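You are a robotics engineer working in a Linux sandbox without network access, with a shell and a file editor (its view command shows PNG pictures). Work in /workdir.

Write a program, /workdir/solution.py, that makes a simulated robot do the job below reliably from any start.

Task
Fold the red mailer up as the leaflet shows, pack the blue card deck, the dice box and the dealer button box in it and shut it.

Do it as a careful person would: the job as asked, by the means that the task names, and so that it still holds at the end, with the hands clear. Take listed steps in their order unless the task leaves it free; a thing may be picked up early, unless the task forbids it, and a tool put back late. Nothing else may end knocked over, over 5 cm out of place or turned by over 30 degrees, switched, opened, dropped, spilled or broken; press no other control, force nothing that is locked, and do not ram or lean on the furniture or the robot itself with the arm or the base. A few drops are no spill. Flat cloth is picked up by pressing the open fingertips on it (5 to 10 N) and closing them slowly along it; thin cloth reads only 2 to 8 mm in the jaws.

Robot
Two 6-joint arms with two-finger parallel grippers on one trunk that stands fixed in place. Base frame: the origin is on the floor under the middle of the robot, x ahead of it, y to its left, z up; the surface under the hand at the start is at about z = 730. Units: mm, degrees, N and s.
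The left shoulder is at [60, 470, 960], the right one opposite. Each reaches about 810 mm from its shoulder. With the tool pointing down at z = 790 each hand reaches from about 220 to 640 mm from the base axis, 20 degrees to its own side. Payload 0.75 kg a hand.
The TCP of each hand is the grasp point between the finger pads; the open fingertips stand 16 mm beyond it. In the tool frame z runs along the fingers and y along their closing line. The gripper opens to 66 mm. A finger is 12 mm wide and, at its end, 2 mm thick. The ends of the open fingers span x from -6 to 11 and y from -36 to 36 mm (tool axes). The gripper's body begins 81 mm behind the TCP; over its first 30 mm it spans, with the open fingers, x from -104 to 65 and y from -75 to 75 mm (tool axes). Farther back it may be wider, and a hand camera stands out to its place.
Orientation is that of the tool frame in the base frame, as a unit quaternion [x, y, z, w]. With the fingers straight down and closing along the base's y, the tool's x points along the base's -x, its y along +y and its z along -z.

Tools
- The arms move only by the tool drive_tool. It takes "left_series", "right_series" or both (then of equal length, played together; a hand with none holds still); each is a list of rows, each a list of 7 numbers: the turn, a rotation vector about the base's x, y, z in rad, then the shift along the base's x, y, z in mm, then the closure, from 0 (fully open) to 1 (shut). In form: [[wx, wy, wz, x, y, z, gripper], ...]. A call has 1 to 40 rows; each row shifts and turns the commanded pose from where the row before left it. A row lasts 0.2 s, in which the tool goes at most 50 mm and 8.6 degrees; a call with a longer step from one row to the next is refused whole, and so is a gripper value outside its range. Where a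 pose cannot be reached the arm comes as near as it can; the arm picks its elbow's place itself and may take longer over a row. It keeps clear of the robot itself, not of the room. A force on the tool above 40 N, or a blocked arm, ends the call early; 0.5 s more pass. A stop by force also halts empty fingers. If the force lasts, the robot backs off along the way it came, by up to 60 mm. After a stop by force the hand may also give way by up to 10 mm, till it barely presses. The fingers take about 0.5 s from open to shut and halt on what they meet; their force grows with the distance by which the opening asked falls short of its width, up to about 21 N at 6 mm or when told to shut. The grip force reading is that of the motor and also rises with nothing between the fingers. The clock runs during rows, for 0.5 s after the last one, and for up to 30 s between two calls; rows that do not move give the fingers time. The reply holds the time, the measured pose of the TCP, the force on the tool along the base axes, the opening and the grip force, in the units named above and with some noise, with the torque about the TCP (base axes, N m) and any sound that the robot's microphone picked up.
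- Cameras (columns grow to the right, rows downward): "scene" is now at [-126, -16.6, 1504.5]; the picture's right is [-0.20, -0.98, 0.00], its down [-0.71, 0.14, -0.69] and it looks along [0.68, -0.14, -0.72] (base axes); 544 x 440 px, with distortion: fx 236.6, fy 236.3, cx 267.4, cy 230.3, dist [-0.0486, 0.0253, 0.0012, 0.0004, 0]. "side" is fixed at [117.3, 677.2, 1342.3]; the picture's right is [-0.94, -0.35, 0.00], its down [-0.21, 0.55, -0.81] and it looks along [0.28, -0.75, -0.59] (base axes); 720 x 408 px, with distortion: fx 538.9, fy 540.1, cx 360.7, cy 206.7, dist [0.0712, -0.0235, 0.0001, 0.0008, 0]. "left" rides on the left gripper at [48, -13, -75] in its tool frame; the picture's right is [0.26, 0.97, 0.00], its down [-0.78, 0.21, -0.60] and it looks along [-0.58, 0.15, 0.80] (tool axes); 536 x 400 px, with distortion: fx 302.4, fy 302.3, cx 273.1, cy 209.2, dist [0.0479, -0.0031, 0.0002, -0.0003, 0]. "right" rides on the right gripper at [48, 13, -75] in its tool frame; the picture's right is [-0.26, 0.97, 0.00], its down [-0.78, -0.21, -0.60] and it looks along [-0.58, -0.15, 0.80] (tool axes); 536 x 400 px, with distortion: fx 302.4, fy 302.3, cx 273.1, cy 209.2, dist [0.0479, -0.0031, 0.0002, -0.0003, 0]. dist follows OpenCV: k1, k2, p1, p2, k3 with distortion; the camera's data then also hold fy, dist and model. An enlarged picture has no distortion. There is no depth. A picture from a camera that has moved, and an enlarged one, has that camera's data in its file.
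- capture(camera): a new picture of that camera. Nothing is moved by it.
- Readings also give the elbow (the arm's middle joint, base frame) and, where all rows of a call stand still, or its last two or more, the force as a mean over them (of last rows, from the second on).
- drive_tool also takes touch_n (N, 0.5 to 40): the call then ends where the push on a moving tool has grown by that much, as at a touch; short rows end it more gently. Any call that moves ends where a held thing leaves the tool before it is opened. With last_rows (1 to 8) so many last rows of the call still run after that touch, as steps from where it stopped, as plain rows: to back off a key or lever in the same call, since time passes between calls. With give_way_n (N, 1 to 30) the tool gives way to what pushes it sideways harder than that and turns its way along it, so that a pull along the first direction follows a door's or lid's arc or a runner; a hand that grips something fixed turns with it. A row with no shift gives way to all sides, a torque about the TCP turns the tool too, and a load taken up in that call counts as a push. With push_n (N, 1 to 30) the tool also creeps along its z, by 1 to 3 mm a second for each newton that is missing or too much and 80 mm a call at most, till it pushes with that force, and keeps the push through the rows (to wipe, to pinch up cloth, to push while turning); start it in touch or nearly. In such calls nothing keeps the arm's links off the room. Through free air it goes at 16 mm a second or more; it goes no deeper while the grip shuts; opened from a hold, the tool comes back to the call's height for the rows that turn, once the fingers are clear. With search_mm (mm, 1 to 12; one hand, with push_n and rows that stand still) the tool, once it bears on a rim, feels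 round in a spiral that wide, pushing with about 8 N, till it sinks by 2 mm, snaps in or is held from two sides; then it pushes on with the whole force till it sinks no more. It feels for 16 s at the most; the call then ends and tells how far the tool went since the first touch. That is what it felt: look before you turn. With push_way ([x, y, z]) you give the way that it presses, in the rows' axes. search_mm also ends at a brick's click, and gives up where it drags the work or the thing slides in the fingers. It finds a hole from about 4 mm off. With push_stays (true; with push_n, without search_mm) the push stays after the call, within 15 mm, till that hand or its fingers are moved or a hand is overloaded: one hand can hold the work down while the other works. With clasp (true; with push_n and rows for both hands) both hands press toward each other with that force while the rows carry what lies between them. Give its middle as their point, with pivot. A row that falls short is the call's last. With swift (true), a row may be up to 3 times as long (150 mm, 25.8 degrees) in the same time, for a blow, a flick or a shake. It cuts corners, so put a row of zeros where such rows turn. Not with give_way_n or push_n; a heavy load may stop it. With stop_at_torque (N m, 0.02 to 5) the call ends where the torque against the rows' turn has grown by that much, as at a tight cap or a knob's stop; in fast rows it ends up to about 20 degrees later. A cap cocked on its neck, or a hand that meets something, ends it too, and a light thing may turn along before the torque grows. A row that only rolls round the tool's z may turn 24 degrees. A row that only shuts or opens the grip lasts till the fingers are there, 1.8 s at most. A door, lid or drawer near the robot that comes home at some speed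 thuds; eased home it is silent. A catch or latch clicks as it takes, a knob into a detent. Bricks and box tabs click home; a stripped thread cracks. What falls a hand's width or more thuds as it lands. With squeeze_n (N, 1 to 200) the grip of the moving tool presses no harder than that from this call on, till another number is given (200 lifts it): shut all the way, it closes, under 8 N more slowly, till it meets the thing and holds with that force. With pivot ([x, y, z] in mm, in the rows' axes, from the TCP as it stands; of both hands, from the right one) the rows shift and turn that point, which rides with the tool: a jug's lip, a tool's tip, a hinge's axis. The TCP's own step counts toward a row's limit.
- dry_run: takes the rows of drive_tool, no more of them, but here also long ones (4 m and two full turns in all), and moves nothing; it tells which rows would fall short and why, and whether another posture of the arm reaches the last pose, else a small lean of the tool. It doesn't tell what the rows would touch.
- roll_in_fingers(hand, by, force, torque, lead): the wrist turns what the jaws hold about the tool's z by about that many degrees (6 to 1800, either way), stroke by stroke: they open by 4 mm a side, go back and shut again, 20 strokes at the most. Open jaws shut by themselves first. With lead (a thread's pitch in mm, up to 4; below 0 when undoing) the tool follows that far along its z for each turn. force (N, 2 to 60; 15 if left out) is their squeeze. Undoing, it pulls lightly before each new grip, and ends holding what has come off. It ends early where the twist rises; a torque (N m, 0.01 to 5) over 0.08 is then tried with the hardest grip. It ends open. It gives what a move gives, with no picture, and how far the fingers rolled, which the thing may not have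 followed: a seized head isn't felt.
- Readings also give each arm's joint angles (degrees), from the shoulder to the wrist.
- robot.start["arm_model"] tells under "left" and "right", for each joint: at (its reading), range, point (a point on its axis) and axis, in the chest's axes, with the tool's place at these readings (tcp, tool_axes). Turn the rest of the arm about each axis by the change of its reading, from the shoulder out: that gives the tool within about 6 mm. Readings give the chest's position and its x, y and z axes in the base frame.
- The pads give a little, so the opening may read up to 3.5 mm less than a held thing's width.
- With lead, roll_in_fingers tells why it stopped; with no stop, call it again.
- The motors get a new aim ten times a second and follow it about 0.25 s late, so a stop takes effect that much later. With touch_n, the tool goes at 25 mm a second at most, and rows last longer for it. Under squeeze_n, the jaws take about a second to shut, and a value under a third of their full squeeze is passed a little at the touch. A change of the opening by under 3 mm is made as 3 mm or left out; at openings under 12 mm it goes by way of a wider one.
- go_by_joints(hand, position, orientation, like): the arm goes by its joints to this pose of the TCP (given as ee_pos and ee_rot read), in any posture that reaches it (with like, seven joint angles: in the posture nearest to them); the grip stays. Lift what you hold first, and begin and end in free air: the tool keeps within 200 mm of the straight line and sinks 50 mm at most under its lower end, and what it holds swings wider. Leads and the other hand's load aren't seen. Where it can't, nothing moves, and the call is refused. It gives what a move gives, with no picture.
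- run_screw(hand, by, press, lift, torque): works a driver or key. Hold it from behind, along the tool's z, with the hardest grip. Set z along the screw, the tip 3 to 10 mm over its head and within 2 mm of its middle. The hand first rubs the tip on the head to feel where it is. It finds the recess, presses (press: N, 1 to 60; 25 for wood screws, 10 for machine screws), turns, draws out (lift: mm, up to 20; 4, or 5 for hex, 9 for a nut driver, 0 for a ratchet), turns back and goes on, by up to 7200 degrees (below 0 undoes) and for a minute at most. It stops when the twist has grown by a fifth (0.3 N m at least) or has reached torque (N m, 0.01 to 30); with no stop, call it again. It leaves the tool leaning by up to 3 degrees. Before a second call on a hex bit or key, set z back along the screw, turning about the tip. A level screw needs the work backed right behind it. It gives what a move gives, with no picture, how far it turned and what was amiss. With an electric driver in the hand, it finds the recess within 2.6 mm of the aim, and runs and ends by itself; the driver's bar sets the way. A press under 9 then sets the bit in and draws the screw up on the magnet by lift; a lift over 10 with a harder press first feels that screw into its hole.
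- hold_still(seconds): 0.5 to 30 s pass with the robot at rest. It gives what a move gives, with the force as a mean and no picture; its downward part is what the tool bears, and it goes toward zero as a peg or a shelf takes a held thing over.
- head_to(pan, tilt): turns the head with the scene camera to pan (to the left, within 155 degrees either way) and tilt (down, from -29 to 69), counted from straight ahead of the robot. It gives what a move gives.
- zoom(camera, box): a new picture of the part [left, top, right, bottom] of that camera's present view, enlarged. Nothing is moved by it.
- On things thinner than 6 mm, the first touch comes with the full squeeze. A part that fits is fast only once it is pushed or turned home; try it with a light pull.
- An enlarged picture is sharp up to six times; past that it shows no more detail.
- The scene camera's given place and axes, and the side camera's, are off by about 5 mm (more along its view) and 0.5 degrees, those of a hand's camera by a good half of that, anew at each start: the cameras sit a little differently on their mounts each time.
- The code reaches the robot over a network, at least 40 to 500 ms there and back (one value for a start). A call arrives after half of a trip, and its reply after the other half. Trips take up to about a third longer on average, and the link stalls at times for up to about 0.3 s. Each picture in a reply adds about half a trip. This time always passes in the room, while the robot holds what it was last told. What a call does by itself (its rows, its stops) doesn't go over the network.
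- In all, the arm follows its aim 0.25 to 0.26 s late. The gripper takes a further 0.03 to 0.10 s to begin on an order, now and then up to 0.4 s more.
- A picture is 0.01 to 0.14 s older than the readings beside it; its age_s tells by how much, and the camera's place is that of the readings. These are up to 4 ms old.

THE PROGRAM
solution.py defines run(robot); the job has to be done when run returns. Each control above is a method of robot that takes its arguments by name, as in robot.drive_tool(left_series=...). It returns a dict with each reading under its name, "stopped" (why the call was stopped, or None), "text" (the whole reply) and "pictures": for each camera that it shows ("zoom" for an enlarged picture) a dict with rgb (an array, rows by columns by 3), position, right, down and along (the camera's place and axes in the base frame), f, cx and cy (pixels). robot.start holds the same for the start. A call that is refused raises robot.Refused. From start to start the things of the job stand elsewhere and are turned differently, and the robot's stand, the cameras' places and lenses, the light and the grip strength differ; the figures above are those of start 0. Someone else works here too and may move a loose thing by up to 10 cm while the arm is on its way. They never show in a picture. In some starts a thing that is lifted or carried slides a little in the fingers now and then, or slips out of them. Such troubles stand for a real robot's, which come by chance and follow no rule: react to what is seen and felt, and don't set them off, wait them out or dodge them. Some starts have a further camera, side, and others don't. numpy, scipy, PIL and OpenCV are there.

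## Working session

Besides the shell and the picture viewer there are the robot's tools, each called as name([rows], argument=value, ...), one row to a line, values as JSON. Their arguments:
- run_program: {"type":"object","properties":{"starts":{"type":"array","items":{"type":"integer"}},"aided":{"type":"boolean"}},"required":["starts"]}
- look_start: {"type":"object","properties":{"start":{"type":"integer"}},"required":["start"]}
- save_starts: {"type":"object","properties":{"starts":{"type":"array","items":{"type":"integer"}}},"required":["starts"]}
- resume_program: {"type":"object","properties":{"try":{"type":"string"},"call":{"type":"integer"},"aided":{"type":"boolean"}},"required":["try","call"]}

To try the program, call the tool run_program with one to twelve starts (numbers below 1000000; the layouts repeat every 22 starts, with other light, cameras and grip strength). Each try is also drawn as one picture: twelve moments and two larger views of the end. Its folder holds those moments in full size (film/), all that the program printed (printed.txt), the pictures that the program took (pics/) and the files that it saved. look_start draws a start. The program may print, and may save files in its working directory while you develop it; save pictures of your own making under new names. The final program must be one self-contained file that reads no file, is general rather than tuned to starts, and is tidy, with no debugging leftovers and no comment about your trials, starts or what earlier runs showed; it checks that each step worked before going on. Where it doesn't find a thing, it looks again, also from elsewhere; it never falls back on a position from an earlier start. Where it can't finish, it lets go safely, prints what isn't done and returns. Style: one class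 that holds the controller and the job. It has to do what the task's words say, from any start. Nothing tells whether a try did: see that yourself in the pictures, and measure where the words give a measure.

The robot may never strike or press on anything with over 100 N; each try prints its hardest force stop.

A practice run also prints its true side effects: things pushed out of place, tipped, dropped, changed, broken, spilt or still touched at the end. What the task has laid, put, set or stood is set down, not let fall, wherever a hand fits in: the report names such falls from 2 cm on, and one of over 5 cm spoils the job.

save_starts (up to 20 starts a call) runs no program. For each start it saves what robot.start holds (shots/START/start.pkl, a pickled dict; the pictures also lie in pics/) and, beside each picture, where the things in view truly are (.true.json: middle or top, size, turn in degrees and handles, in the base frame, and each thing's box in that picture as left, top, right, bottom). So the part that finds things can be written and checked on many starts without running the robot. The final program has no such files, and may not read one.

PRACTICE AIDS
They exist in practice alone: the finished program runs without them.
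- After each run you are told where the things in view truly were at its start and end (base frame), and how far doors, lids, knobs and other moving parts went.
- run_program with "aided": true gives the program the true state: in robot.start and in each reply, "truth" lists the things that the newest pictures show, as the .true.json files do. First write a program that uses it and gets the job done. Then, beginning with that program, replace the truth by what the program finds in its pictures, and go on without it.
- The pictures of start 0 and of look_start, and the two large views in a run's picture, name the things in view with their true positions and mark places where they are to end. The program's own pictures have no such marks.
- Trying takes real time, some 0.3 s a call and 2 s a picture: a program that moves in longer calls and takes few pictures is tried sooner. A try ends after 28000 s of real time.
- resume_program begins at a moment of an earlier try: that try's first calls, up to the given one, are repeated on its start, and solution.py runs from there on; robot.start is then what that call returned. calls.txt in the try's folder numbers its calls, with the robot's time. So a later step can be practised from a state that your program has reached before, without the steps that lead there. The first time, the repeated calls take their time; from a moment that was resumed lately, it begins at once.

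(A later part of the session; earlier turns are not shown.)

run_program(starts=[45,46,49,50,51,53,55,58,59,60,61,63], aided=true)

```text
start 45: the program ran to its end; ended at 1249 s after 482 calls; force stops 0; side effects: none; picture: runs/070_start45/film.png
truly, at the start (base frame, mm): red mailer middle [331.0, -42.0, 731.0], turned -110.0 degrees; blue card deck middle [550.0, 213.0, 739.0], turned 22.0 degrees; red mailer inside top [335.0, -43.0, 733.0], turned -110.0 degrees; dice box middle [581.0, -295.0, 739.0], turned 27.0 degrees; dealer button box middle [440.0, -313.0, 738.0], turned -1.0 degrees; red mailer left outer wall middle [377.0, 82.0, 731.0], turned to -0.0 degrees (shut 90.0, open 0.0); red mailer left wall top middle [390.0, 117.0, 731.0], turned to 0.0 degrees (shut 90.0, open 0.0); red mailer left front ear middle [288.0, 104.0, 731.0], turned to -0.0 degrees (shut 90.0, open 0.0); red mailer left back ear middle [460.0, 40.0, 731.0], turned to 0.0 degrees (shut 90.0, open 0.0); red mailer left inner wall middle [403.0, 152.0, 731.0], turned to 0.0 degrees (shut 90.0, open 0.0); red mailer right back ear middle [375.0, -188.0, 731.0], turned to 0.0 degrees (shut 90.0, open 0.0); red mailer right lid wing middle [466.0, -211.0, 731.0], turned to 0.0 degrees (shut 90.0, open 0.0); red mailer front wall middle [245.0, -10.0, 731.0], turned to 0.0 degrees (shut 90.0, open 0.0); red mailer back wall middle [419.0, -74.0, 731.0], turned to -0.0 degrees (shut 90.0, open 0.0); red mailer right wall top middle [273.0, -201.0, 731.0], turned to 0.0 degrees (shut 90.0, open 0.0); red mailer right inner wall middle [260.0, -236.0, 731.0], turned to 0.0 degrees (shut 90.0, open 0.0)
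truly, at the end (base frame, mm): red mailer middle [380.0, -3.0, 731.0], turned -93.0 degrees; blue card deck middle [375.0, 23.0, 742.0], turned 88.0 degrees; red mailer inside top [384.0, -3.0, 733.0], turned -93.0 degrees; dice box middle [379.0, -41.0, 742.0], turned -3.0 degrees; dealer button box middle [382.0, 23.0, 759.0], turned -3.0 degrees; red mailer right wall top middle [375.0, -98.0, 799.0], turned to 92.1 degrees (shut 90.0, open 0.0); red mailer left wall top middle [384.0, 92.0, 799.0], turned to 93.1 degrees (shut 90.0, open 0.0); red mailer right front ear middle [342.0, -96.0, 764.0], turned to 89.5 degrees (shut 90.0, open 0.0); red mailer right outer wall middle [375.0, -101.0, 766.0], turned to 89.6 degrees (shut 90.0, open 0.0); red mailer left front ear middle [351.0, 94.0, 764.0], turned to 89.5 degrees (shut 90.0, open 0.0); red mailer left outer wall middle [385.0, 96.0, 766.0], turned to 89.6 degrees (shut 90.0, open 0.0); red mailer right inner wall middle [375.0, -94.0, 766.0], turned to 87.3 degrees (shut 90.0, open 0.0); red mailer right back ear middle [407.0, -99.0, 764.0], turned to 89.5 degrees (shut 90.0, open 0.0); red mailer right lid wing middle [377.0, -85.0, 772.0], turned to 100.4 degrees (shut 90.0, open 0.0); red mailer left inner wall middle [384.0, 88.0, 766.0], turned to 86.3 degrees (shut 90.0, open 0.0); red mailer left lid wing middle [385.0, 82.0, 772.0], turned to 94.5 degrees (shut 90.0, open 0.0)
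truly, parts that move: red mailer left outer wall turns from 90 (shut) to 0 (open) degrees: -0 at the start, -0 to 90.4 on the way, 89.6 at the end; red mailer left wall top turns from 90 (shut) to 0 (open) degrees: 0 at the start, -1.4 to 99.3 on the way, 93.1 at the end; red mailer left front ear turns from 90 (shut) to 0 (open) degrees: -0 at the start, -57.9 to 166.3 on the way, 89.5 at the end; red mailer left back ear turns from 90 (shut) to 0 (open) degrees: 0 at the start, -23.7 to 162.1 on the way, 89.5 at the end; red mailer left inner wall turns from 90 (shut) to 0 (open) degrees: 0 at the start, -0.1 to 109.2 on the way, 86.3 at the end; red mailer right back ear turns from 90 (shut) to 0 (open) degrees: 0 at the start, -23.7 to 159.4 on the way, 89.5 at the end; red mailer right lid wing turns from 90 (shut) to 0 (open) degrees: 0 at the start, -2.3 to 172 on the way, 100.4 at the end; red mailer front wall turns from 90 (shut) to 0 (open) degrees: 0 at the start, 0 to 155 on the way, 89.3 at the end

start 46: the program ran to its end; ended at 1108 s after 452 calls; force stops 0; side effects: none; picture: runs/070_start46/film.png
truly, at the start (base frame, mm): red mailer middle [296.0, -7.0, 731.0], turned -60.0 degrees; blue card deck middle [459.0, 239.0, 739.0], turned 41.0 degrees; red mailer inside top [299.0, -5.0, 733.0], turned -60.0 degrees; dice box middle [395.0, -288.0, 739.0], turned 5.0 degrees; dealer button box middle [574.0, -314.0, 738.0], turned 63.0 degrees; red mailer left back ear middle [316.0, 144.0, 731.0], turned to 0.0 degrees (shut 90.0, open 0.0); red mailer back wall middle [377.0, 39.0, 731.0], turned to -0.0 degrees (shut 90.0, open 0.0); red mailer left lid wing middle [401.0, 182.0, 731.0], turned to 0.0 degrees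 (shut 90.0, open 0.0); red mailer left outer wall middle [230.0, 108.0, 731.0], turned to -0.0 degrees (shut 90.0, open 0.0); red mailer lid middle [456.0, 84.0, 731.0], turned to -0.0 degrees (shut 90.0, open 0.0); red mailer left wall top middle [212.0, 141.0, 731.0], turned to 0.0 degrees (shut 90.0, open 0.0); red mailer left inner wall middle [194.0, 173.0, 731.0], turned to 0.0 degrees (shut 90.0, open 0.0); red mailer left front ear middle [156.0, 53.0, 731.0], turned to -0.0 degrees (shut 90.0, open 0.0); red mailer right back ear middle [435.0, -67.0, 731.0], turned to 0.0 degrees (shut 90.0, open 0.0); red mailer front wall middle [215.0, -53.0, 731.0], turned to 0.0 degrees (shut 90.0, open 0.0); red mailer tuck flap middle [532.0, 127.0, 731.0], turned to -0.0 degrees (shut 90.0, open 0.0)
truly, at the end (base frame, mm): red mailer middle [368.0, -2.0, 731.0], turned -92.0 degrees; blue card deck middle [374.0, 29.0, 742.0], turned 89.0 degrees; red mailer inside top [372.0, -2.0, 733.0], turned -92.0 degrees; dice box middle [371.0, -43.0, 742.0], turned -2.0 degrees; dealer button box middle [372.0, 26.0, 759.0], turned 89.0 degrees; red mailer right wall top middle [366.0, -97.0, 799.0], turned to 92.6 degrees (shut 90.0, open 0.0); red mailer left wall top middle [371.0, 93.0, 799.0], turned to 93.3 degrees (shut 90.0, open 0.0); red mailer right front ear middle [333.0, -96.0, 765.0], turned to 89.5 degrees (shut 90.0, open 0.0); red mailer right outer wall middle [366.0, -101.0, 766.0], turned to 89.6 degrees (shut 90.0, open 0.0); red mailer right inner wall middle [366.0, -93.0, 766.0], turned to 86.8 degrees (shut 90.0, open 0.0); red mailer left front ear middle [338.0, 94.0, 765.0], turned to 89.5 degrees (shut 90.0, open 0.0); red mailer left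 outer wall middle [371.0, 96.0, 766.0], turned to 89.6 degrees (shut 90.0, open 0.0); red mailer right back ear middle [398.0, -98.0, 764.0], turned to 89.5 degrees (shut 90.0, open 0.0); red mailer right lid wing middle [367.0, -85.0, 772.0], turned to 100.2 degrees (shut 90.0, open 0.0); red mailer left inner wall middle [371.0, 89.0, 766.0], turned to 86.1 degrees (shut 90.0, open 0.0); red mailer left lid wing middle [372.0, 84.0, 772.0], turned to 91.2 degrees (shut 90.0, open 0.0)
truly, parts that move: red mailer left back ear turns from 90 (shut) to 0 (open) degrees: 0 at the start, -14.3 to 159.8 on the way, 89.5 at the end; red mailer back wall turns from 90 (shut) to 0 (open) degrees: -0 at the start, -0 to 142.3 on the way, 91.1 at the end; red mailer left lid wing turns from 90 (shut) to 0 (open) degrees: 0 at the start, 0 to 172 on the way, 91.2 at the end; red mailer left outer wall turns from 90 (shut) to 0 (open) degrees: -0 at the start, -0 to 90.3 on the way, 89.6 at the end; red mailer lid turns from 90 (shut) to 0 (open) degrees: -0 at the start, -31.3 to 91.2 on the way, 91.2 at the end; red mailer left wall top turns from 90 (shut) to 0 (open) degrees: 0 at the start, -1.5 to 99.6 on the way, 93.3 at the end; red mailer left inner wall turns from 90 (shut) to 0 (open) degrees: 0 at the start, 0 to 105 on the way, 86.1 at the end; red mailer left front ear turns from 90 (shut) to 0 (open) degrees: -0 at the start, -74.1 to 161.9 on the way, 89.5 at the end

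start 49: the program ran to its end; ended at 1073 s after 478 calls; force stops 0; side effects: none; picture: runs/070_start49/film.png
truly, at the start (base frame, mm): red mailer middle [291.0, -51.0, 731.0], turned -91.0 degrees; blue card deck middle [526.0, 190.0, 739.0], turned 115.0 degrees; red mailer inside top [295.0, -51.0, 733.0], turned -91.0 degrees; dice box middle [440.0, -354.0, 739.0], turned 151.0 degrees; dealer button box middle [477.0, -251.0, 738.0], turned 68.0 degrees; red mailer right inner wall middle [288.0, -257.0, 731.0], turned to 0.0 degrees (shut 90.0, open 0.0); red mailer left back ear middle [384.0, 69.0, 731.0], turned to 0.0 degrees (shut 90.0, open 0.0); red mailer right wall top middle [289.0, -221.0, 731.0], turned to 0.0 degrees (shut 90.0, open 0.0); red mailer right back ear middle [381.0, -173.0, 731.0], turned to 0.0 degrees (shut 90.0, open 0.0); red mailer left outer wall middle [293.0, 82.0, 731.0], turned to -0.0 degrees (shut 90.0, open 0.0); red mailer right outer wall middle [289.0, -183.0, 731.0], turned to -0.0 degrees (shut 90.0, open 0.0); red mailer back wall middle [384.0, -52.0, 731.0], turned to -0.0 degrees (shut 90.0, open 0.0); red mailer left wall top middle [293.0, 119.0, 731.0], turned to 0.0 degrees (shut 90.0, open 0.0); red mailer left lid wing middle [477.0, 59.0, 731.0], turned to 0.0 degrees (shut 90.0, open 0.0); red mailer left inner wall middle [294.0, 156.0, 731.0], turned to 0.0 degrees (shut 90.0, open 0.0); red mailer right lid wing middle [474.0, -166.0, 731.0], turned to 0.0 degrees (shut 90.0, open 0.0)
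truly, at the end (base frame, mm): red mailer middle [364.0, 4.0, 731.0], turned -90.0 degrees; blue card deck middle [365.0, 30.0, 742.0], turned 91.0 degrees; red mailer inside top [368.0, 4.0, 733.0], turned -90.0 degrees; dice box middle [370.0, -34.0, 742.0], turned -179.0 degrees; dealer button box middle [364.0, 32.0, 759.0], turned 90.0 degrees; red mailer left wall top middle [363.0, 99.0, 799.0], turned to 93.8 degrees (shut 90.0, open 0.0); red mailer right wall top middle [365.0, -91.0, 799.0], turned to 92.0 degrees (shut 90.0, open 0.0); red mailer left front ear middle [330.0, 99.0, 764.0], turned to 89.5 degrees (shut 90.0, open 0.0); red mailer left outer wall middle [363.0, 103.0, 766.0], turned to 89.6 degrees (shut 90.0, open 0.0); red mailer right front ear middle [332.0, -91.0, 764.0], turned to 89.5 degrees (shut 90.0, open 0.0); red mailer left inner wall middle [363.0, 95.0, 766.0], turned to 85.6 degrees (shut 90.0, open 0.0); red mailer right outer wall middle [365.0, -94.0, 766.0], turned to 89.6 degrees (shut 90.0, open 0.0); red mailer left lid wing middle [364.0, 90.0, 772.0], turned to 91.5 degrees (shut 90.0, open 0.0); red mailer left back ear middle [395.0, 99.0, 764.0], turned to 89.5 degrees (shut 90.0, open 0.0); red mailer right inner wall middle [365.0, -87.0, 766.0], turned to 87.4 degrees (shut 90.0, open 0.0); red mailer right lid wing middle [366.0, -79.0, 772.0], turned to 98.9 degrees (shut 90.0, open 0.0)
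truly, parts that move: red mailer right inner wall turns from 90 (shut) to 0 (open) degrees: 0 at the start, -0.1 to 110.5 on the way, 87.4 at the end; red mailer left back ear turns from 90 (shut) to 0 (open) degrees: 0 at the start, -22.3 to 156.1 on the way, 89.5 at the end; red mailer right wall top turns from 90 (shut) to 0 (open) degrees: 0 at the start, -0.6 to 98.6 on the way, 92 at the end; red mailer right back ear turns from 90 (shut) to 0 (open) degrees: 0 at the start, -22.3 to 159 on the way, 89.5 at the end; red mailer left outer wall turns from 90 (shut) to 0 (open) degrees: -0 at the start, -0 to 90.4 on the way, 89.6 at the end; red mailer right outer wall turns from 90 (shut) to 0 (open) degrees: -0 at the start, -0 to 90.4 on the way, 89.6 at the end; red mailer back wall turns from 90 (shut) to 0 (open) degrees: -0 at the start, -0.1 to 145.5 on the way, 91.1 at the end; red mailer left wall top turns from 90 (shut) to 0 (open) degrees: 0 at the start, -1.2 to 98.2 on the way, 93.8 at the end

start 50: the program ran to its end; ended at 1052 s after 454 calls; force stops 0; side effects: none; picture: runs/070_start50/film.png
truly, at the start (base frame, mm): red mailer middle [277.0, -158.0, 731.0], turned -60.0 degrees; blue card deck middle [453.0, 101.0, 739.0], turned 60.0 degrees; red mailer inside top [280.0, -156.0, 733.0], turned -60.0 degrees; dice box middle [528.0, -331.0, 739.0], turned 83.0 degrees; dealer button box middle [400.0, -409.0, 738.0], turned 23.0 degrees; red mailer left lid wing middle [380.0, 32.0, 731.0], turned to 0.0 degrees (shut 90.0, open 0.0); red mailer left back ear middle [295.0, -7.0, 731.0], turned to 0.0 degrees (shut 90.0, open 0.0); red mailer lid middle [437.0, -66.0, 731.0], turned to -0.0 degrees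 (shut 90.0, open 0.0); red mailer back wall middle [358.0, -111.0, 731.0], turned to -0.0 degrees (shut 90.0, open 0.0); red mailer left outer wall middle [211.0, -44.0, 731.0], turned to -0.0 degrees (shut 90.0, open 0.0); red mailer tuck flap middle [512.0, -22.0, 731.0], turned to -0.0 degrees (shut 90.0, open 0.0); red mailer left wall top middle [192.0, -11.0, 731.0], turned to 0.0 degrees (shut 90.0, open 0.0); red mailer left inner wall middle [173.0, 20.0, 731.0], turned to 0.0 degrees (shut 90.0, open 0.0); red mailer right front ear middle [259.0, -309.0, 731.0], turned to -0.0 degrees (shut 90.0, open 0.0); red mailer right wall top middle [362.0, -305.0, 731.0], turned to 0.0 degrees (shut 90.0, open 0.0); red mailer right outer wall middle [344.0, -273.0, 731.0], turned to -0.0 degrees (shut 90.0, open 0.0)
truly, at the end (base frame, mm): red mailer middle [367.0, -2.0, 731.0], turned -92.0 degrees; blue card deck middle [372.0, 30.0, 742.0], turned 89.0 degrees; red mailer inside top [371.0, -2.0, 733.0], turned -92.0 degrees; dice box middle [370.0, -40.0, 742.0], turned -2.0 degrees; dealer button box middle [370.0, 25.0, 759.0], turned -2.0 degrees; red mailer right wall top middle [364.0, -97.0, 799.0], turned to 90.5 degrees (shut 90.0, open 0.0); red mailer left wall top middle [371.0, 93.0, 799.0], turned to 93.1 degrees (shut 90.0, open 0.0); red mailer left front ear middle [338.0, 94.0, 765.0], turned to 89.5 degrees (shut 90.0, open 0.0); red mailer right front ear middle [331.0, -96.0, 765.0], turned to 89.5 degrees (shut 90.0, open 0.0); red mailer right outer wall middle [364.0, -101.0, 766.0], turned to 89.6 degrees (shut 90.0, open 0.0); red mailer left outer wall middle [371.0, 96.0, 766.0], turned to 89.6 degrees (shut 90.0, open 0.0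); red mailer right inner wall middle [364.0, -93.0, 766.0], turned to 88.9 degrees (shut 90.0, open 0.0); red mailer left inner wall middle [371.0, 89.0, 766.0], turned to 86.3 degrees (shut 90.0, open 0.0); red mailer left lid wing middle [372.0, 84.0, 772.0], turned to 91.3 degrees (shut 90.0, open 0.0); red mailer right back ear middle [396.0, -98.0, 764.0], turned to 89.5 degrees (shut 90.0, open 0.0); red mailer right lid wing middle [365.0, -85.0, 772.0], turned to 100.0 degrees (shut 90.0, open 0.0)
truly, parts that move: red mailer left lid wing turns from 90 (shut) to 0 (open) degrees: 0 at the start, 0 to 172 on the way, 91.3 at the end; red mailer left back ear turns from 90 (shut) to 0 (open) degrees: 0 at the start, -19.2 to 158.2 on the way, 89.5 at the end; red mailer lid turns from 90 (shut) to 0 (open) degrees: -0 at the start, -34.8 to 91.2 on the way, 91.2 at the end; red mailer back wall turns from 90 (shut) to 0 (open) degrees: -0 at the start, -0 to 144.4 on the way, 91.1 at the end; red mailer left outer wall turns from 90 (shut) to 0 (open) degrees: -0 at the start, -0.2 to 90.4 on the way, 89.6 at the end; red mailer tuck flap turns from 90 (shut) to 0 (open) degrees: -0 at the start, -0 to 130.3 on the way, 88.4 at the end; red mailer left wall top turns from 90 (shut) to 0 (open) degrees: 0 at the start, -1.5 to 99.6 on the way, 93.1 at the end; red mailer left inner wall turns from 90 (shut) to 0 (open) degrees: 0 at the start, 0 to 111 on the way, 86.3 at the end

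start 51: the program ran to its end; ended at 1089 s after 469 calls; force stops 0; side effects: none; picture: runs/070_start51/film.png
truly, at the start (base frame, mm): red mailer middle [352.0, 54.0, 731.0], turned -130.0 degrees; blue card deck middle [563.0, 269.0, 739.0], turned 141.0 degrees; red mailer inside top [355.0, 51.0, 733.0], turned -130.0 degrees; dice box middle [571.0, -299.0, 739.0], turned -64.0 degrees; dealer button box middle [320.0, -342.0, 738.0], turned 137.0 degrees; red mailer front wall middle [280.0, 113.0, 731.0], turned to 0.0 degrees (shut 90.0, open 0.0); red mailer left front ear middle [359.0, 206.0, 731.0], turned to -0.0 degrees (shut 90.0, open 0.0); red mailer left outer wall middle [436.0, 156.0, 731.0], turned to -0.0 degrees (shut 90.0, open 0.0); red mailer left wall top middle [460.0, 185.0, 731.0], turned to 0.0 degrees (shut 90.0, open 0.0); red mailer back wall middle [424.0, -6.0, 731.0], turned to -0.0 degrees (shut 90.0, open 0.0); red mailer right front ear middle [204.0, 19.0, 731.0], turned to -0.0 degrees (shut 90.0, open 0.0); red mailer left back ear middle [500.0, 89.0, 731.0], turned to 0.0 degrees (shut 90.0, open 0.0); red mailer left inner wall middle [484.0, 213.0, 731.0], turned to 0.0 degrees (shut 90.0, open 0.0); red mailer right outer wall middle [268.0, -48.0, 731.0], turned to -0.0 degrees (shut 90.0, open 0.0); red mailer right wall top middle [244.0, -77.0, 731.0], turned to 0.0 degrees (shut 90.0, open 0.0); red mailer right back ear middle [345.0, -98.0, 731.0], turned to 0.0 degrees (shut 90.0, open 0.0)
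truly, at the end (base frame, mm): red mailer middle [369.0, 0.0, 731.0], turned -90.0 degrees; blue card deck middle [366.0, 25.0, 742.0], turned 90.0 degrees; red mailer inside top [373.0, 0.0, 733.0], turned -90.0 degrees; dice box middle [374.0, -39.0, 742.0], turned 1.0 degrees; dealer button box middle [371.0, 26.0, 759.0], turned -179.0 degrees; red mailer left wall top middle [369.0, 95.0, 799.0], turned to 93.8 degrees (shut 90.0, open 0.0); red mailer right wall top middle [369.0, -96.0, 799.0], turned to 91.5 degrees (shut 90.0, open 0.0); red mailer left front ear middle [336.0, 95.0, 765.0], turned to 89.5 degrees (shut 90.0, open 0.0); red mailer left outer wall middle [369.0, 98.0, 766.0], turned to 89.6 degrees (shut 90.0, open 0.0); red mailer right front ear middle [336.0, -96.0, 765.0], turned to 89.5 degrees (shut 90.0, open 0.0); red mailer right outer wall middle [369.0, -99.0, 766.0], turned to 89.6 degrees (shut 90.0, open 0.0); red mailer left inner wall middle [369.0, 91.0, 766.0], turned to 85.6 degrees (shut 90.0, open 0.0); red mailer left lid wing middle [370.0, 86.0, 772.0], turned to 91.7 degrees (shut 90.0, open 0.0); red mailer right inner wall middle [369.0, -92.0, 766.0], turned to 87.9 degrees (shut 90.0, open 0.0); red mailer left back ear middle [401.0, 95.0, 764.0], turned to 89.5 degrees (shut 90.0, open 0.0); red mailer right lid wing middle [370.0, -83.0, 772.0], turned to 99.5 degrees (shut 90.0, open 0.0)
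truly, parts that move: red mailer front wall turns from 90 (shut) to 0 (open) degrees: 0 at the start, 0 to 159.3 on the way, 89.2 at the end; red mailer left front ear turns from 90 (shut) to 0 (open) degrees: -0 at the start, -71.3 to 163.8 on the way, 89.5 at the end; red mailer left outer wall turns from 90 (shut) to 0 (open) degrees: -0 at the start, -0.1 to 90.4 on the way, 89.6 at the end; red mailer left wall top turns from 90 (shut) to 0 (open) degrees: 0 at the start, -1.4 to 99.8 on the way, 93.8 at the end; red mailer back wall turns from 90 (shut) to 0 (open) degrees: -0 at the start, -0.1 to 143.1 on the way, 91.1 at the end; red mailer right front ear turns from 90 (shut) to 0 (open) degrees: -0 at the start, -71.3 to 165.4 on the way, 89.5 at the end; red mailer left back ear turns from 90 (shut) to 0 (open) degrees: 0 at the start, -16.7 to 158.3 on the way, 89.5 at the end; red mailer left inner wall turns from 90 (shut) to 0 (open) degrees: 0 at the start, -0.1 to 107.1 on the way, 85.6 at the end

start 53: the program ran to its end; ended at 1093 s after 461 calls; force stops 0; side effects: none; picture: runs/070_start53/film.png
truly, at the start (base frame, mm): red mailer middle [313.0, -12.0, 731.0], turned -116.0 degrees; blue card deck middle [426.0, 323.0, 739.0], turned 162.0 degrees; red mailer inside top [317.0, -14.0, 733.0], turned -116.0 degrees; dice box middle [346.0, -286.0, 739.0], turned 135.0 degrees; dealer button box middle [517.0, -264.0, 738.0], turned -175.0 degrees; red mailer left outer wall middle [372.0, 107.0, 731.0], turned to -0.0 degrees (shut 90.0, open 0.0); red mailer left wall top middle [389.0, 140.0, 731.0], turned to 0.0 degrees (shut 90.0, open 0.0); red mailer left front ear middle [285.0, 137.0, 731.0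], turned to -0.0 degrees (shut 90.0, open 0.0); red mailer left back ear middle [449.0, 56.0, 731.0], turned to 0.0 degrees (shut 90.0, open 0.0); red mailer left inner wall middle [405.0, 173.0, 731.0], turned to 0.0 degrees (shut 90.0, open 0.0); red mailer front wall middle [230.0, 29.0, 731.0], turned to 0.0 degrees (shut 90.0, open 0.0); red mailer back wall middle [397.0, -53.0, 731.0], turned to -0.0 degrees (shut 90.0, open 0.0); red mailer left lid wing middle [529.0, 7.0, 731.0], turned to 0.0 degrees (shut 90.0, open 0.0); red mailer lid middle [479.0, -94.0, 731.0], turned to -0.0 degrees (shut 90.0, open 0.0); red mailer right outer wall middle [255.0, -131.0, 731.0], turned to -0.0 degrees (shut 90.0, open 0.0); red mailer right front ear middle [178.0, -80.0, 731.0], turned to -0.0 degrees (shut 90.0, open 0.0)
truly, at the end (base frame, mm): red mailer middle [363.0, 1.0, 731.0], turned -92.0 degrees; blue card deck middle [362.0, 26.0, 742.0], turned 89.0 degrees; red mailer inside top [367.0, 1.0, 733.0], turned -92.0 degrees; dice box middle [364.0, -39.0, 742.0], turned 179.0 degrees; dealer button box middle [368.0, 29.0, 759.0], turned 179.0 degrees; red mailer left wall top middle [365.0, 96.0, 799.0], turned to 93.6 degrees (shut 90.0, open 0.0); red mailer right wall top middle [360.0, -94.0, 799.0], turned to 92.4 degrees (shut 90.0, open 0.0); red mailer left front ear middle [332.0, 97.0, 765.0], turned to 89.5 degrees (shut 90.0, open 0.0); red mailer left outer wall middle [366.0, 100.0, 766.0], turned to 89.6 degrees (shut 90.0, open 0.0); red mailer right outer wall middle [360.0, -97.0, 766.0], turned to 89.6 degrees (shut 90.0, open 0.0); red mailer right front ear middle [327.0, -93.0, 765.0], turned to 89.5 degrees (shut 90.0, open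 0.0); red mailer left inner wall middle [365.0, 93.0, 766.0], turned to 85.8 degrees (shut 90.0, open 0.0); red mailer left lid wing middle [366.0, 86.0, 772.0], turned to 93.9 degrees (shut 90.0, open 0.0); red mailer right inner wall middle [360.0, -90.0, 766.0], turned to 87.0 degrees (shut 90.0, open 0.0); red mailer left back ear middle [397.0, 95.0, 764.0], turned to 89.5 degrees (shut 90.0, open 0.0); red mailer right back ear middle [392.0, -95.0, 764.0], turned to 89.5 degrees (shut 90.0, open 0.0)
truly, parts that move: red mailer left outer wall turns from 90 (shut) to 0 (open) degrees: -0 at the start, -0 to 90.4 on the way, 89.6 at the end; red mailer left wall top turns from 90 (shut) to 0 (open) degrees: 0 at the start, -0.7 to 99.9 on the way, 93.6 at the end; red mailer left front ear turns from 90 (shut) to 0 (open) degrees: -0 at the start, -65.3 to 167 on the way, 89.5 at the end; red mailer left back ear turns from 90 (shut) to 0 (open) degrees: 0 at the start, -23.1 to 160.4 on the way, 89.5 at the end; red mailer left inner wall turns from 90 (shut) to 0 (open) degrees: 0 at the start, 0 to 109.9 on the way, 85.8 at the end; red mailer front wall turns from 90 (shut) to 0 (open) degrees: 0 at the start, 0 to 157.4 on the way, 89.2 at the end; red mailer back wall turns from 90 (shut) to 0 (open) degrees: -0 at the start, -0.1 to 145.9 on the way, 91.1 at the end; red mailer left lid wing turns from 90 (shut) to 0 (open) degrees: 0 at the start, 0 to 172 on the way, 93.9 at the end

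start 55: the program ran to its end; ended at 1089 s after 468 calls; force stops 0; side effects: none; picture: runs/070_start55/film.png
truly, at the start (base frame, mm): red mailer middle [279.0, -91.0, 731.0], turned -113.0 degrees; blue card deck middle [435.0, 173.0, 739.0], turned 160.0 degrees; red mailer inside top [282.0, -92.0, 733.0], turned -113.0 degrees; dice box middle [400.0, -391.0, 739.0], turned 131.0 degrees; dealer button box middle [581.0, -332.0, 738.0], turned -90.0 degrees; red mailer left outer wall middle [330.0, 32.0, 731.0], turned to -0.0 degrees (shut 90.0, open 0.0); red mailer left back ear middle [410.0, -14.0, 731.0], turned to 0.0 degrees (shut 90.0, open 0.0); red mailer left wall top middle [344.0, 66.0, 731.0], turned to 0.0 degrees (shut 90.0, open 0.0); red mailer left inner wall middle [358.0, 100.0, 731.0], turned to 0.0 degrees (shut 90.0, open 0.0); red mailer left front ear middle [241.0, 57.0, 731.0], turned to -0.0 degrees (shut 90.0, open 0.0); red mailer back wall middle [364.0, -127.0, 731.0], turned to -0.0 degrees (shut 90.0, open 0.0); red mailer left lid wing middle [492.0, -58.0, 731.0], turned to 0.0 degrees (shut 90.0, open 0.0); red mailer front wall middle [193.0, -55.0, 731.0], turned to 0.0 degrees (shut 90.0, open 0.0); red mailer lid middle [449.0, -162.0, 731.0], turned to -0.0 degrees (shut 90.0, open 0.0); red mailer right lid wing middle [406.0, -266.0, 731.0], turned to 0.0 degrees (shut 90.0, open 0.0); red mailer right back ear middle [316.0, -238.0, 731.0], turned to 0.0 degrees (shut 90.0, open 0.0)
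truly, at the end (base frame, mm): red mailer middle [373.0, 4.0, 731.0], turned -88.0 degrees; blue card deck middle [373.0, 31.0, 742.0], turned 91.0 degrees; red mailer inside top [377.0, 4.0, 733.0], turned -88.0 degrees; dice box middle [375.0, -33.0, 742.0], turned -178.0 degrees; dealer button box middle [372.0, 31.0, 759.0], turned -88.0 degrees; red mailer right wall top middle [376.0, -92.0, 800.0], turned to 89.9 degrees (shut 90.0, open 0.0); red mailer left wall top middle [370.0, 99.0, 799.0], turned to 93.0 degrees (shut 90.0, open 0.0); red mailer right front ear middle [343.0, -93.0, 765.0], turned to 89.5 degrees (shut 90.0, open 0.0); red mailer right outer wall middle [376.0, -95.0, 766.0], turned to 89.6 degrees (shut 90.0, open 0.0); red mailer left front ear middle [337.0, 98.0, 765.0], turned to 89.5 degrees (shut 90.0, open 0.0); red mailer right inner wall middle [376.0, -88.0, 766.0], turned to 89.5 degrees (shut 90.0, open 0.0); red mailer left outer wall middle [370.0, 102.0, 766.0], turned to 89.6 degrees (shut 90.0, open 0.0); red mailer right lid wing middle [377.0, -80.0, 772.0], turned to 98.7 degrees (shut 90.0, open 0.0); red mailer right back ear middle [408.0, -90.0, 764.0], turned to 89.5 degrees (shut 90.0, open 0.0); red mailer left inner wall middle [370.0, 95.0, 766.0], turned to 86.3 degrees (shut 90.0, open 0.0); red mailer left lid wing middle [371.0, 90.0, 772.0], turned to 91.7 degrees (shut 90.0, open 0.0)
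truly, parts that move: red mailer left outer wall turns from 90 (shut) to 0 (open) degrees: -0 at the start, -0.1 to 90.4 on the way, 89.6 at the end; red mailer left back ear turns from 90 (shut) to 0 (open) degrees: 0 at the start, -19.9 to 160.2 on the way, 89.5 at the end; red mailer left wall top turns from 90 (shut) to 0 (open) degrees: 0 at the start, -0.5 to 99.9 on the way, 93 at the end; red mailer left inner wall turns from 90 (shut) to 0 (open) degrees: 0 at the start, -0.1 to 110.8 on the way, 86.3 at the end; red mailer left front ear turns from 90 (shut) to 0 (open) degrees: -0 at the start, -67.1 to 165.5 on the way, 89.5 at the end; red mailer back wall turns from 90 (shut) to 0 (open) degrees: -0 at the start, -0 to 144.6 on the way, 91.1 at the end; red mailer left lid wing turns from 90 (shut) to 0 (open) degrees: 0 at the start, 0 to 172 on the way, 91.7 at the end; red mailer front wall turns from 90 (shut) to 0 (open) degrees: 0 at the start, 0 to 158 on the way, 89.2 at the end

start 58: the program ran to its end; ended at 1267 s after 498 calls; force stops 0; side effects: none; picture: runs/070_start58/film.png
truly, at the start (base frame, mm): red mailer middle [264.0, -138.0, 731.0], turned -75.0 degrees; blue card deck middle [464.0, 213.0, 739.0], turned -22.0 degrees; red mailer inside top [268.0, -137.0, 733.0], turned -75.0 degrees; dice box middle [441.0, -311.0, 739.0], turned 18.0 degrees; dealer button box middle [558.0, -305.0, 738.0], turned 117.0 degrees; red mailer left back ear middle [321.0, 3.0, 731.0], turned to 0.0 degrees (shut 90.0, open 0.0); red mailer left outer wall middle [230.0, -10.0, 731.0], turned to -0.0 degrees (shut 90.0, open 0.0); red mailer left wall top middle [220.0, 26.0, 731.0], turned to 0.0 degrees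 (shut 90.0, open 0.0); red mailer left inner wall middle [210.0, 62.0, 731.0], turned to 0.0 degrees (shut 90.0, open 0.0); red mailer left lid wing middle [413.0, 19.0, 731.0], turned to 0.0 degrees (shut 90.0, open 0.0); red mailer back wall middle [354.0, -114.0, 731.0], turned to -0.0 degrees (shut 90.0, open 0.0); red mailer left front ear middle [144.0, -45.0, 731.0], turned to -0.0 degrees (shut 90.0, open 0.0); red mailer lid middle [442.0, -90.0, 731.0], turned to -0.0 degrees (shut 90.0, open 0.0); red mailer front wall middle [175.0, -162.0, 731.0], turned to 0.0 degrees (shut 90.0, open 0.0); red mailer tuck flap middle [527.0, -67.0, 731.0], turned to -0.0 degrees (shut 90.0, open 0.0); red mailer right back ear middle [384.0, -231.0, 731.0], turned to 0.0 degrees (shut 90.0, open 0.0)
truly, at the end (base frame, mm): red mailer middle [363.0, 4.0, 731.0], turned -91.0 degrees; blue card deck middle [362.0, 32.0, 742.0], turned -91.0 degrees; red mailer inside top [367.0, 4.0, 733.0], turned -91.0 degrees; dice box middle [365.0, -33.0, 742.0], turned -1.0 degrees; dealer button box middle [365.0, 31.0, 759.0], turned 89.0 degrees; red mailer left wall top middle [365.0, 99.0, 799.0], turned to 93.1 degrees (shut 90.0, open 0.0); red mailer right wall top middle [361.0, -91.0, 799.0], turned to 92.3 degrees (shut 90.0, open 0.0); red mailer left front ear middle [332.0, 100.0, 765.0], turned to 89.5 degrees (shut 90.0, open 0.0); red mailer left outer wall middle [366.0, 102.0, 766.0], turned to 89.6 degrees (shut 90.0, open 0.0); red mailer right outer wall middle [361.0, -95.0, 766.0], turned to 89.6 degrees (shut 90.0, open 0.0); red mailer right front ear middle [328.0, -91.0, 765.0], turned to 89.5 degrees (shut 90.0, open 0.0); red mailer left inner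 wall middle [365.0, 95.0, 766.0], turned to 86.2 degrees (shut 90.0, open 0.0); red mailer right inner wall middle [361.0, -88.0, 766.0], turned to 87.1 degrees (shut 90.0, open 0.0); red mailer left lid wing middle [366.0, 90.0, 772.0], turned to 92.2 degrees (shut 90.0, open 0.0); red mailer right back ear middle [393.0, -92.0, 764.0], turned to 89.5 degrees (shut 90.0, open 0.0); red mailer left back ear middle [397.0, 98.0, 764.0], turned to 89.5 degrees (shut 90.0, open 0.0)
truly, parts that move: red mailer left back ear turns from 90 (shut) to 0 (open) degrees: 0 at the start, -16.9 to 156.4 on the way, 89.5 at the end; red mailer left outer wall turns from 90 (shut) to 0 (open) degrees: -0 at the start, -0.2 to 90.4 on the way, 89.6 at the end; red mailer left wall top turns from 90 (shut) to 0 (open) degrees: 0 at the start, -0.5 to 99.3 on the way, 93.1 at the end; red mailer left inner wall turns from 90 (shut) to 0 (open) degrees: 0 at the start, -0.1 to 111 on the way, 86.2 at the end; red mailer left lid wing turns from 90 (shut) to 0 (open) degrees: 0 at the start, 0 to 172 on the way, 92.2 at the end; red mailer back wall turns from 90 (shut) to 0 (open) degrees: -0 at the start, -0.1 to 143.2 on the way, 91.1 at the end; red mailer left front ear turns from 90 (shut) to 0 (open) degrees: -0 at the start, -73.3 to 163.6 on the way, 89.5 at the end; red mailer lid turns from 90 (shut) to 0 (open) degrees: -0 at the start, -33 to 91.2 on the way, 91.2 at the end

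start 59: the program ran to its end; ended at 1396 s after 497 calls; force stops 0; side effects: none; picture: runs/070_start59/film.png
truly, at the start (base frame, mm): red mailer middle [300.0, 2.0, 731.0], turned -113.0 degrees; blue card deck middle [450.0, 235.0, 739.0], turned -122.0 degrees; red mailer inside top [304.0, 0.0, 733.0], turned -113.0 degrees; dice box middle [361.0, -277.0, 739.0], turned -62.0 degrees; dealer button box middle [531.0, -344.0, 738.0], turned -123.0 degrees; red mailer left outer wall middle [351.0, 124.0, 731.0], turned to -0.0 degrees (shut 90.0, open 0.0); red mailer left wall top middle [366.0, 158.0, 731.0], turned to 0.0 degrees (shut 90.0, open 0.0); red mailer left front ear middle [262.0, 149.0, 731.0], turned to -0.0 degrees (shut 90.0, open 0.0); red mailer right lid wing middle [427.0, -173.0, 731.0], turned to 0.0 degrees (shut 90.0, open 0.0); red mailer left inner wall middle [380.0, 192.0, 731.0], turned to 0.0 degrees (shut 90.0, open 0.0); red mailer left back ear middle [431.0, 78.0, 731.0], turned to 0.0 degrees (shut 90.0, open 0.0); red mailer front wall middle [215.0, 37.0, 731.0], turned to 0.0 degrees (shut 90.0, open 0.0); red mailer right back ear middle [338.0, -146.0, 731.0], turned to 0.0 degrees (shut 90.0, open 0.0); red mailer back wall middle [386.0, -34.0, 731.0], turned to -0.0 degrees (shut 90.0, open 0.0); red mailer left lid wing middle [514.0, 34.0, 731.0], turned to 0.0 degrees (shut 90.0, open 0.0); red mailer right inner wall middle [220.0, -189.0, 731.0], turned to 0.0 degrees (shut 90.0, open 0.0)
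truly, at the end (base frame, mm): red mailer middle [352.0, 7.0, 731.0], turned -85.0 degrees; blue card deck middle [538.0, 401.0, 739.0], turned -90.0 degrees; red mailer inside top [356.0, 8.0, 733.0], turned -85.0 degrees; dice box middle [538.0, -464.0, 739.0], turned 0.0 degrees; dealer button box middle [531.0, -344.0, 738.0], turned -123.0 degrees; red mailer left inner wall middle [336.0, 213.0, 732.0], turned to -0.1 degrees (shut 90.0, open 0.0); red mailer left wall top middle [339.0, 177.0, 732.0], turned to -0.1 degrees (shut 90.0, open 0.0); red mailer right wall top middle [363.0, -136.0, 786.0], turned to 34.7 degrees (shut 90.0, open 0.0); red mailer left lid wing middle [449.0, 128.0, 847.0], turned to 0.9 degrees (shut 90.0, open 0.0); red mailer right inner wall middle [361.0, -106.0, 802.0], turned to 73.9 degrees (shut 90.0, open 0.0); red mailer left outer wall middle [342.0, 139.0, 732.0], turned to 0.1 degrees (shut 90.0, open 0.0); red mailer right outer wall middle [362.0, -113.0, 757.0], turned to 47.9 degrees (shut 90.0, open 0.0); red mailer left front ear middle [311.0, 101.0, 765.0], turned to 86.2 degrees (shut 90.0, open 0.0); red mailer left back ear middle [388.0, 109.0, 771.0], turned to 81.8 degrees (shut 90.0, open 0.0); red mailer right front ear middle [326.0, -92.0, 765.0], turned to 84.6 degrees (shut 90.0, open 0.0); red mailer right lid wing middle [468.0, -96.0, 847.0], turned to -1.0 degrees (shut 90.0, open 0.0)
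truly, parts that move: red mailer left outer wall turns from 90 (shut) to 0 (open) degrees: -0 at the start, -0 to 0.5 on the way, 0.1 at the end; red mailer left wall top turns from 90 (shut) to 0 (open) degrees: 0 at the start, -0.1 to 0 on the way, -0.1 at the end; red mailer left front ear turns from 90 (shut) to 0 (open) degrees: -0 at the start, -69.1 to 166 on the way, 86.2 at the end; red mailer right lid wing turns from 90 (shut) to 0 (open) degrees: 0 at the start, -1.5 to 0.4 on the way, -1 at the end; red mailer left inner wall turns from 90 (shut) to 0 (open) degrees: 0 at the start, -0.1 to 0 on the way, -0.1 at the end; red mailer left back ear turns from 90 (shut) to 0 (open) degrees: 0 at the start, -22.5 to 158.5 on the way, 81.8 at the end; red mailer front wall turns from 90 (shut) to 0 (open) degrees: 0 at the start, 0 to 158.6 on the way, 87.8 at the end; red mailer right back ear turns from 90 (shut) to 0 (open) degrees: 0 at the start, -22.5 to 160.1 on the way, 87.3 at the end
FAILED 9 RuntimeError: no attempt worked

start 60: the program ran to its end; ended at 1087 s after 472 calls; force stops 0; side effects: none; picture: runs/070_start60/film.png
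truly, at the start (base frame, mm): red mailer middle [282.0, -85.0, 731.0], turned -84.0 degrees; blue card deck middle [555.0, 157.0, 739.0], turned 20.0 degrees; red mailer inside top [286.0, -85.0, 733.0], turned -84.0 degrees; dice box middle [526.0, -262.0, 739.0], turned 161.0 degrees; dealer button box middle [515.0, -362.0, 738.0], turned -150.0 degrees; red mailer left back ear middle [362.0, 44.0, 731.0], turned to 0.0 degrees (shut 90.0, open 0.0); red mailer left wall top middle [266.0, 84.0, 731.0], turned to 0.0 degrees (shut 90.0, open 0.0); red mailer left outer wall middle [269.0, 46.0, 731.0], turned to -0.0 degrees (shut 90.0, open 0.0); red mailer left inner wall middle [262.0, 120.0, 731.0], turned to 0.0 degrees (shut 90.0, open 0.0); red mailer left lid wing middle [455.0, 44.0, 731.0], turned to 0.0 degrees (shut 90.0, open 0.0); red mailer back wall middle [375.0, -76.0, 731.0], turned to -0.0 degrees (shut 90.0, open 0.0); red mailer left front ear middle [179.0, 26.0, 731.0], turned to -0.0 degrees (shut 90.0, open 0.0); red mailer lid middle [466.0, -68.0, 731.0], turned to -0.0 degrees (shut 90.0, open 0.0); red mailer right wall top middle [299.0, -255.0, 731.0], turned to 0.0 degrees (shut 90.0, open 0.0); red mailer right inner wall middle [302.0, -291.0, 731.0], turned to 0.0 degrees (shut 90.0, open 0.0); red mailer right outer wall middle [295.0, -217.0, 731.0], turned to -0.0 degrees (shut 90.0, open 0.0)
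truly, at the end (base frame, mm): red mailer middle [360.0, 6.0, 731.0], turned -90.0 degrees; blue card deck middle [361.0, 35.0, 742.0], turned 90.0 degrees; red mailer inside top [364.0, 6.0, 733.0], turned -90.0 degrees; dice box middle [363.0, -31.0, 742.0], turned 179.0 degrees; dealer button box middle [363.0, 35.0, 759.0], turned 179.0 degrees; red mailer left wall top middle [360.0, 102.0, 799.0], turned to 93.1 degrees (shut 90.0, open 0.0); red mailer right wall top middle [360.0, -89.0, 799.0], turned to 92.4 degrees (shut 90.0, open 0.0); red mailer left front ear middle [327.0, 101.0, 765.0], turned to 89.5 degrees (shut 90.0, open 0.0); red mailer right outer wall middle [360.0, -92.0, 766.0], turned to 89.6 degrees (shut 90.0, open 0.0); red mailer right front ear middle [327.0, -89.0, 765.0], turned to 89.5 degrees (shut 90.0, open 0.0); red mailer left outer wall middle [360.0, 105.0, 766.0], turned to 89.6 degrees (shut 90.0, open 0.0); red mailer right inner wall middle [360.0, -85.0, 766.0], turned to 87.0 degrees (shut 90.0, open 0.0); red mailer left inner wall middle [360.0, 98.0, 766.0], turned to 86.3 degrees (shut 90.0, open 0.0); red mailer left lid wing middle [361.0, 93.0, 772.0], turned to 91.7 degrees (shut 90.0, open 0.0); red mailer right back ear middle [392.0, -89.0, 764.0], turned to 89.5 degrees (shut 90.0, open 0.0); red mailer right lid wing middle [361.0, -77.0, 772.0], turned to 98.8 degrees (shut 90.0, open 0.0)
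truly, parts that move: red mailer left back ear turns from 90 (shut) to 0 (open) degrees: 0 at the start, -16.7 to 158.8 on the way, 89.5 at the end; red mailer left wall top turns from 90 (shut) to 0 (open) degrees: 0 at the start, -1.2 to 99.9 on the way, 93.1 at the end; red mailer left outer wall turns from 90 (shut) to 0 (open) degrees: -0 at the start, -0.1 to 90.4 on the way, 89.6 at the end; red mailer left inner wall turns from 90 (shut) to 0 (open) degrees: 0 at the start, -0.1 to 110.5 on the way, 86.3 at the end; red mailer left lid wing turns from 90 (shut) to 0 (open) degrees: 0 at the start, 0 to 172 on the way, 91.7 at the end; red mailer back wall turns from 90 (shut) to 0 (open) degrees: -0 at the start, -0.1 to 143.4 on the way, 91.1 at the end; red mailer left front ear turns from 90 (shut) to 0 (open) degrees: -0 at the start, -64.8 to 164.4 on the way, 89.5 at the end; red mailer lid turns from 90 (shut) to 0 (open) degrees: -0 at the start, -32 to 91.2 on the way, 91.2 at the end

start 61: the program ran to its end; ended at 1121 s after 482 calls; force stops 1, the hardest at 40 N; side effects: none; picture: runs/070_start61/film.png
truly, at the start (base frame, mm): red mailer middle [306.0, -18.0, 731.0], turned -98.0 degrees; blue card deck middle [546.0, 266.0, 739.0], turned 8.0 degrees; red mailer inside top [310.0, -18.0, 733.0], turned -98.0 degrees; dice box middle [546.0, -264.0, 739.0], turned 163.0 degrees; dealer button box middle [442.0, -243.0, 738.0], turned 76.0 degrees; red mailer right lid wing middle [474.0, -154.0, 731.0], turned to 0.0 degrees (shut 90.0, open 0.0); red mailer right back ear middle [381.0, -150.0, 731.0], turned to 0.0 degrees (shut 90.0, open 0.0); red mailer left outer wall middle [324.0, 113.0, 731.0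], turned to -0.0 degrees (shut 90.0, open 0.0); red mailer left wall top middle [329.0, 151.0, 731.0], turned to 0.0 degrees (shut 90.0, open 0.0); red mailer left back ear middle [414.0, 90.0, 731.0], turned to 0.0 degrees (shut 90.0, open 0.0); red mailer right inner wall middle [279.0, -223.0, 731.0], turned to 0.0 degrees (shut 90.0, open 0.0); red mailer left inner wall middle [334.0, 187.0, 731.0], turned to 0.0 degrees (shut 90.0, open 0.0); red mailer right wall top middle [284.0, -186.0, 731.0], turned to 0.0 degrees (shut 90.0, open 0.0); red mailer left front ear middle [232.0, 115.0, 731.0], turned to -0.0 degrees (shut 90.0, open 0.0); red mailer right outer wall middle [289.0, -149.0, 731.0], turned to -0.0 degrees (shut 90.0, open 0.0); red mailer back wall middle [399.0, -30.0, 731.0], turned to -0.0 degrees (shut 90.0, open 0.0)
truly, at the end (base frame, mm): red mailer middle [361.0, -7.0, 731.0], turned -89.0 degrees; blue card deck middle [359.0, 17.0, 742.0], turned 90.0 degrees; red mailer inside top [365.0, -7.0, 733.0], turned -89.0 degrees; dice box middle [362.0, -44.0, 742.0], turned -179.0 degrees; dealer button box middle [360.0, 20.0, 759.0], turned 90.0 degrees; red mailer right wall top middle [362.0, -102.0, 800.0], turned to 84.8 degrees (shut 90.0, open 0.0); red mailer right front ear middle [329.0, -103.0, 765.0], turned to 89.5 degrees (shut 90.0, open 0.0); red mailer right outer wall middle [362.0, -106.0, 766.0], turned to 89.6 degrees (shut 90.0, open 0.0); red mailer left wall top middle [359.0, 88.0, 799.0], turned to 92.9 degrees (shut 90.0, open 0.0); red mailer right inner wall middle [362.0, -99.0, 767.0], turned to 94.5 degrees (shut 90.0, open 0.0); red mailer right lid wing middle [362.0, -90.0, 772.0], turned to 99.4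 degrees (shut 90.0, open 0.0); red mailer right back ear middle [394.0, -102.0, 764.0], turned to 89.5 degrees (shut 90.0, open 0.0); red mailer left front ear middle [326.0, 88.0, 765.0], turned to 89.5 degrees (shut 90.0, open 0.0); red mailer left outer wall middle [359.0, 91.0, 766.0], turned to 89.6 degrees (shut 90.0, open 0.0); red mailer left inner wall middle [360.0, 84.0, 766.0], turned to 86.5 degrees (shut 90.0, open 0.0); red mailer left lid wing middle [361.0, 78.0, 772.0], turned to 93.8 degrees (shut 90.0, open 0.0)
truly, parts that move: red mailer right lid wing turns from 90 (shut) to 0 (open) degrees: 0 at the start, 0 to 172 on the way, 99.4 at the end; red mailer right back ear turns from 90 (shut) to 0 (open) degrees: 0 at the start, -19 to 157.4 on the way, 89.5 at the end; red mailer left outer wall turns from 90 (shut) to 0 (open) degrees: -0 at the start, -0.1 to 90.4 on the way, 89.6 at the end; red mailer left wall top turns from 90 (shut) to 0 (open) degrees: 0 at the start, -0.3 to 99.2 on the way, 92.9 at the end; red mailer left back ear turns from 90 (shut) to 0 (open) degrees: 0 at the start, -19 to 159.2 on the way, 89.5 at the end; red mailer right inner wall turns from 90 (shut) to 0 (open) degrees: 0 at the start, -0.1 to 110.9 on the way, 94.5 at the end; red mailer left inner wall turns from 90 (shut) to 0 (open) degrees: 0 at the start, -0.1 to 110.8 on the way, 86.5 at the end; red mailer right wall top turns from 90 (shut) to 0 (open) degrees: 0 at the start, -0.5 to 99 on the way, 84.8 at the end

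start 63: the program ran to its end; ended at 1134 s after 464 calls; force stops 0; side effects: none; picture: runs/070_start63/film.png
truly, at the start (base frame, mm): red mailer middle [306.0, -38.0, 731.0], turned -110.0 degrees; blue card deck middle [499.0, 249.0, 739.0], turned 144.0 degrees; red mailer inside top [310.0, -40.0, 733.0], turned -110.0 degrees; dice box middle [516.0, -279.0, 739.0], turned 40.0 degrees; dealer button box middle [425.0, -334.0, 738.0], turned 93.0 degrees; red mailer right back ear middle [351.0, -183.0, 731.0], turned to 0.0 degrees (shut 90.0, open 0.0); red mailer right lid wing middle [441.0, -207.0, 731.0], turned to 0.0 degrees (shut 90.0, open 0.0); red mailer right wall top middle [248.0, -198.0, 731.0], turned to 0.0 degrees (shut 90.0, open 0.0); red mailer right inner wall middle [236.0, -232.0, 731.0], turned to 0.0 degrees (shut 90.0, open 0.0); red mailer right outer wall middle [261.0, -163.0, 731.0], turned to -0.0 degrees (shut 90.0, open 0.0); red mailer back wall middle [394.0, -70.0, 731.0], turned to -0.0 degrees (shut 90.0, open 0.0); red mailer lid middle [479.0, -101.0, 731.0], turned to -0.0 degrees (shut 90.0, open 0.0); red mailer left front ear middle [261.0, 107.0, 731.0], turned to -0.0 degrees (shut 90.0, open 0.0); red mailer right front ear middle [178.0, -121.0, 731.0], turned to -0.0 degrees (shut 90.0, open 0.0); red mailer tuck flap middle [562.0, -131.0, 731.0], turned to -0.0 degrees (shut 90.0, open 0.0); red mailer left outer wall middle [351.0, 86.0, 731.0], turned to -0.0 degrees (shut 90.0, open 0.0)
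truly, at the end (base frame, mm): red mailer middle [357.0, -2.0, 731.0], turned -88.0 degrees; blue card deck middle [357.0, 23.0, 742.0], turned 93.0 degrees; red mailer inside top [361.0, -2.0, 733.0], turned -88.0 degrees; dice box middle [358.0, -42.0, 742.0], turned 3.0 degrees; dealer button box middle [357.0, 24.0, 759.0], turned 93.0 degrees; red mailer right wall top middle [360.0, -98.0, 800.0], turned to 83.8 degrees (shut 90.0, open 0.0); red mailer left wall top middle [354.0, 93.0, 799.0], turned to 93.0 degrees (shut 90.0, open 0.0); red mailer right front ear middle [327.0, -99.0, 765.0], turned to 89.5 degrees (shut 90.0, open 0.0); red mailer right outer wall middle [360.0, -101.0, 766.0], turned to 89.6 degrees (shut 90.0, open 0.0); red mailer left front ear middle [321.0, 92.0, 765.0], turned to 89.5 degrees (shut 90.0, open 0.0); red mailer left outer wall middle [354.0, 96.0, 766.0], turned to 89.6 degrees (shut 90.0, open 0.0); red mailer right inner wall middle [360.0, -94.0, 767.0], turned to 95.6 degrees (shut 90.0, open 0.0); red mailer right lid wing middle [361.0, -85.0, 772.0], turned to 99.5 degrees (shut 90.0, open 0.0); red mailer left inner wall middle [354.0, 89.0, 766.0], turned to 86.4 degrees (shut 90.0, open 0.0); red mailer right back ear middle [392.0, -97.0, 764.0], turned to 89.5 degrees (shut 90.0, open 0.0); red mailer left lid wing middle [356.0, 84.0, 772.0], turned to 92.0 degrees (shut 90.0, open 0.0)
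truly, parts that move: red mailer right back ear turns from 90 (shut) to 0 (open) degrees: 0 at the start, -22.9 to 158.5 on the way, 89.5 at the end; red mailer right lid wing turns from 90 (shut) to 0 (open) degrees: 0 at the start, -1.4 to 172 on the way, 99.5 at the end; red mailer right wall top turns from 90 (shut) to 0 (open) degrees: 0 at the start, -0.7 to 96.2 on the way, 83.8 at the end; red mailer right inner wall turns from 90 (shut) to 0 (open) degrees: 0 at the start, -0.2 to 110.4 on the way, 95.6 at the end; red mailer right outer wall turns from 90 (shut) to 0 (open) degrees: -0 at the start, -0.1 to 90.4 on the way, 89.6 at the end; red mailer back wall turns from 90 (shut) to 0 (open) degrees: -0 at the start, -0.1 to 145.7 on the way, 91.1 at the end; red mailer lid turns from 90 (shut) to 0 (open) degrees: -0 at the start, -33.6 to 91.2 on the way, 91.2 at the end; red mailer left front ear turns from 90 (shut) to 0 (open) degrees: -0 at the start, -63.5 to 165.8 on the way, 89.5 at the end
```

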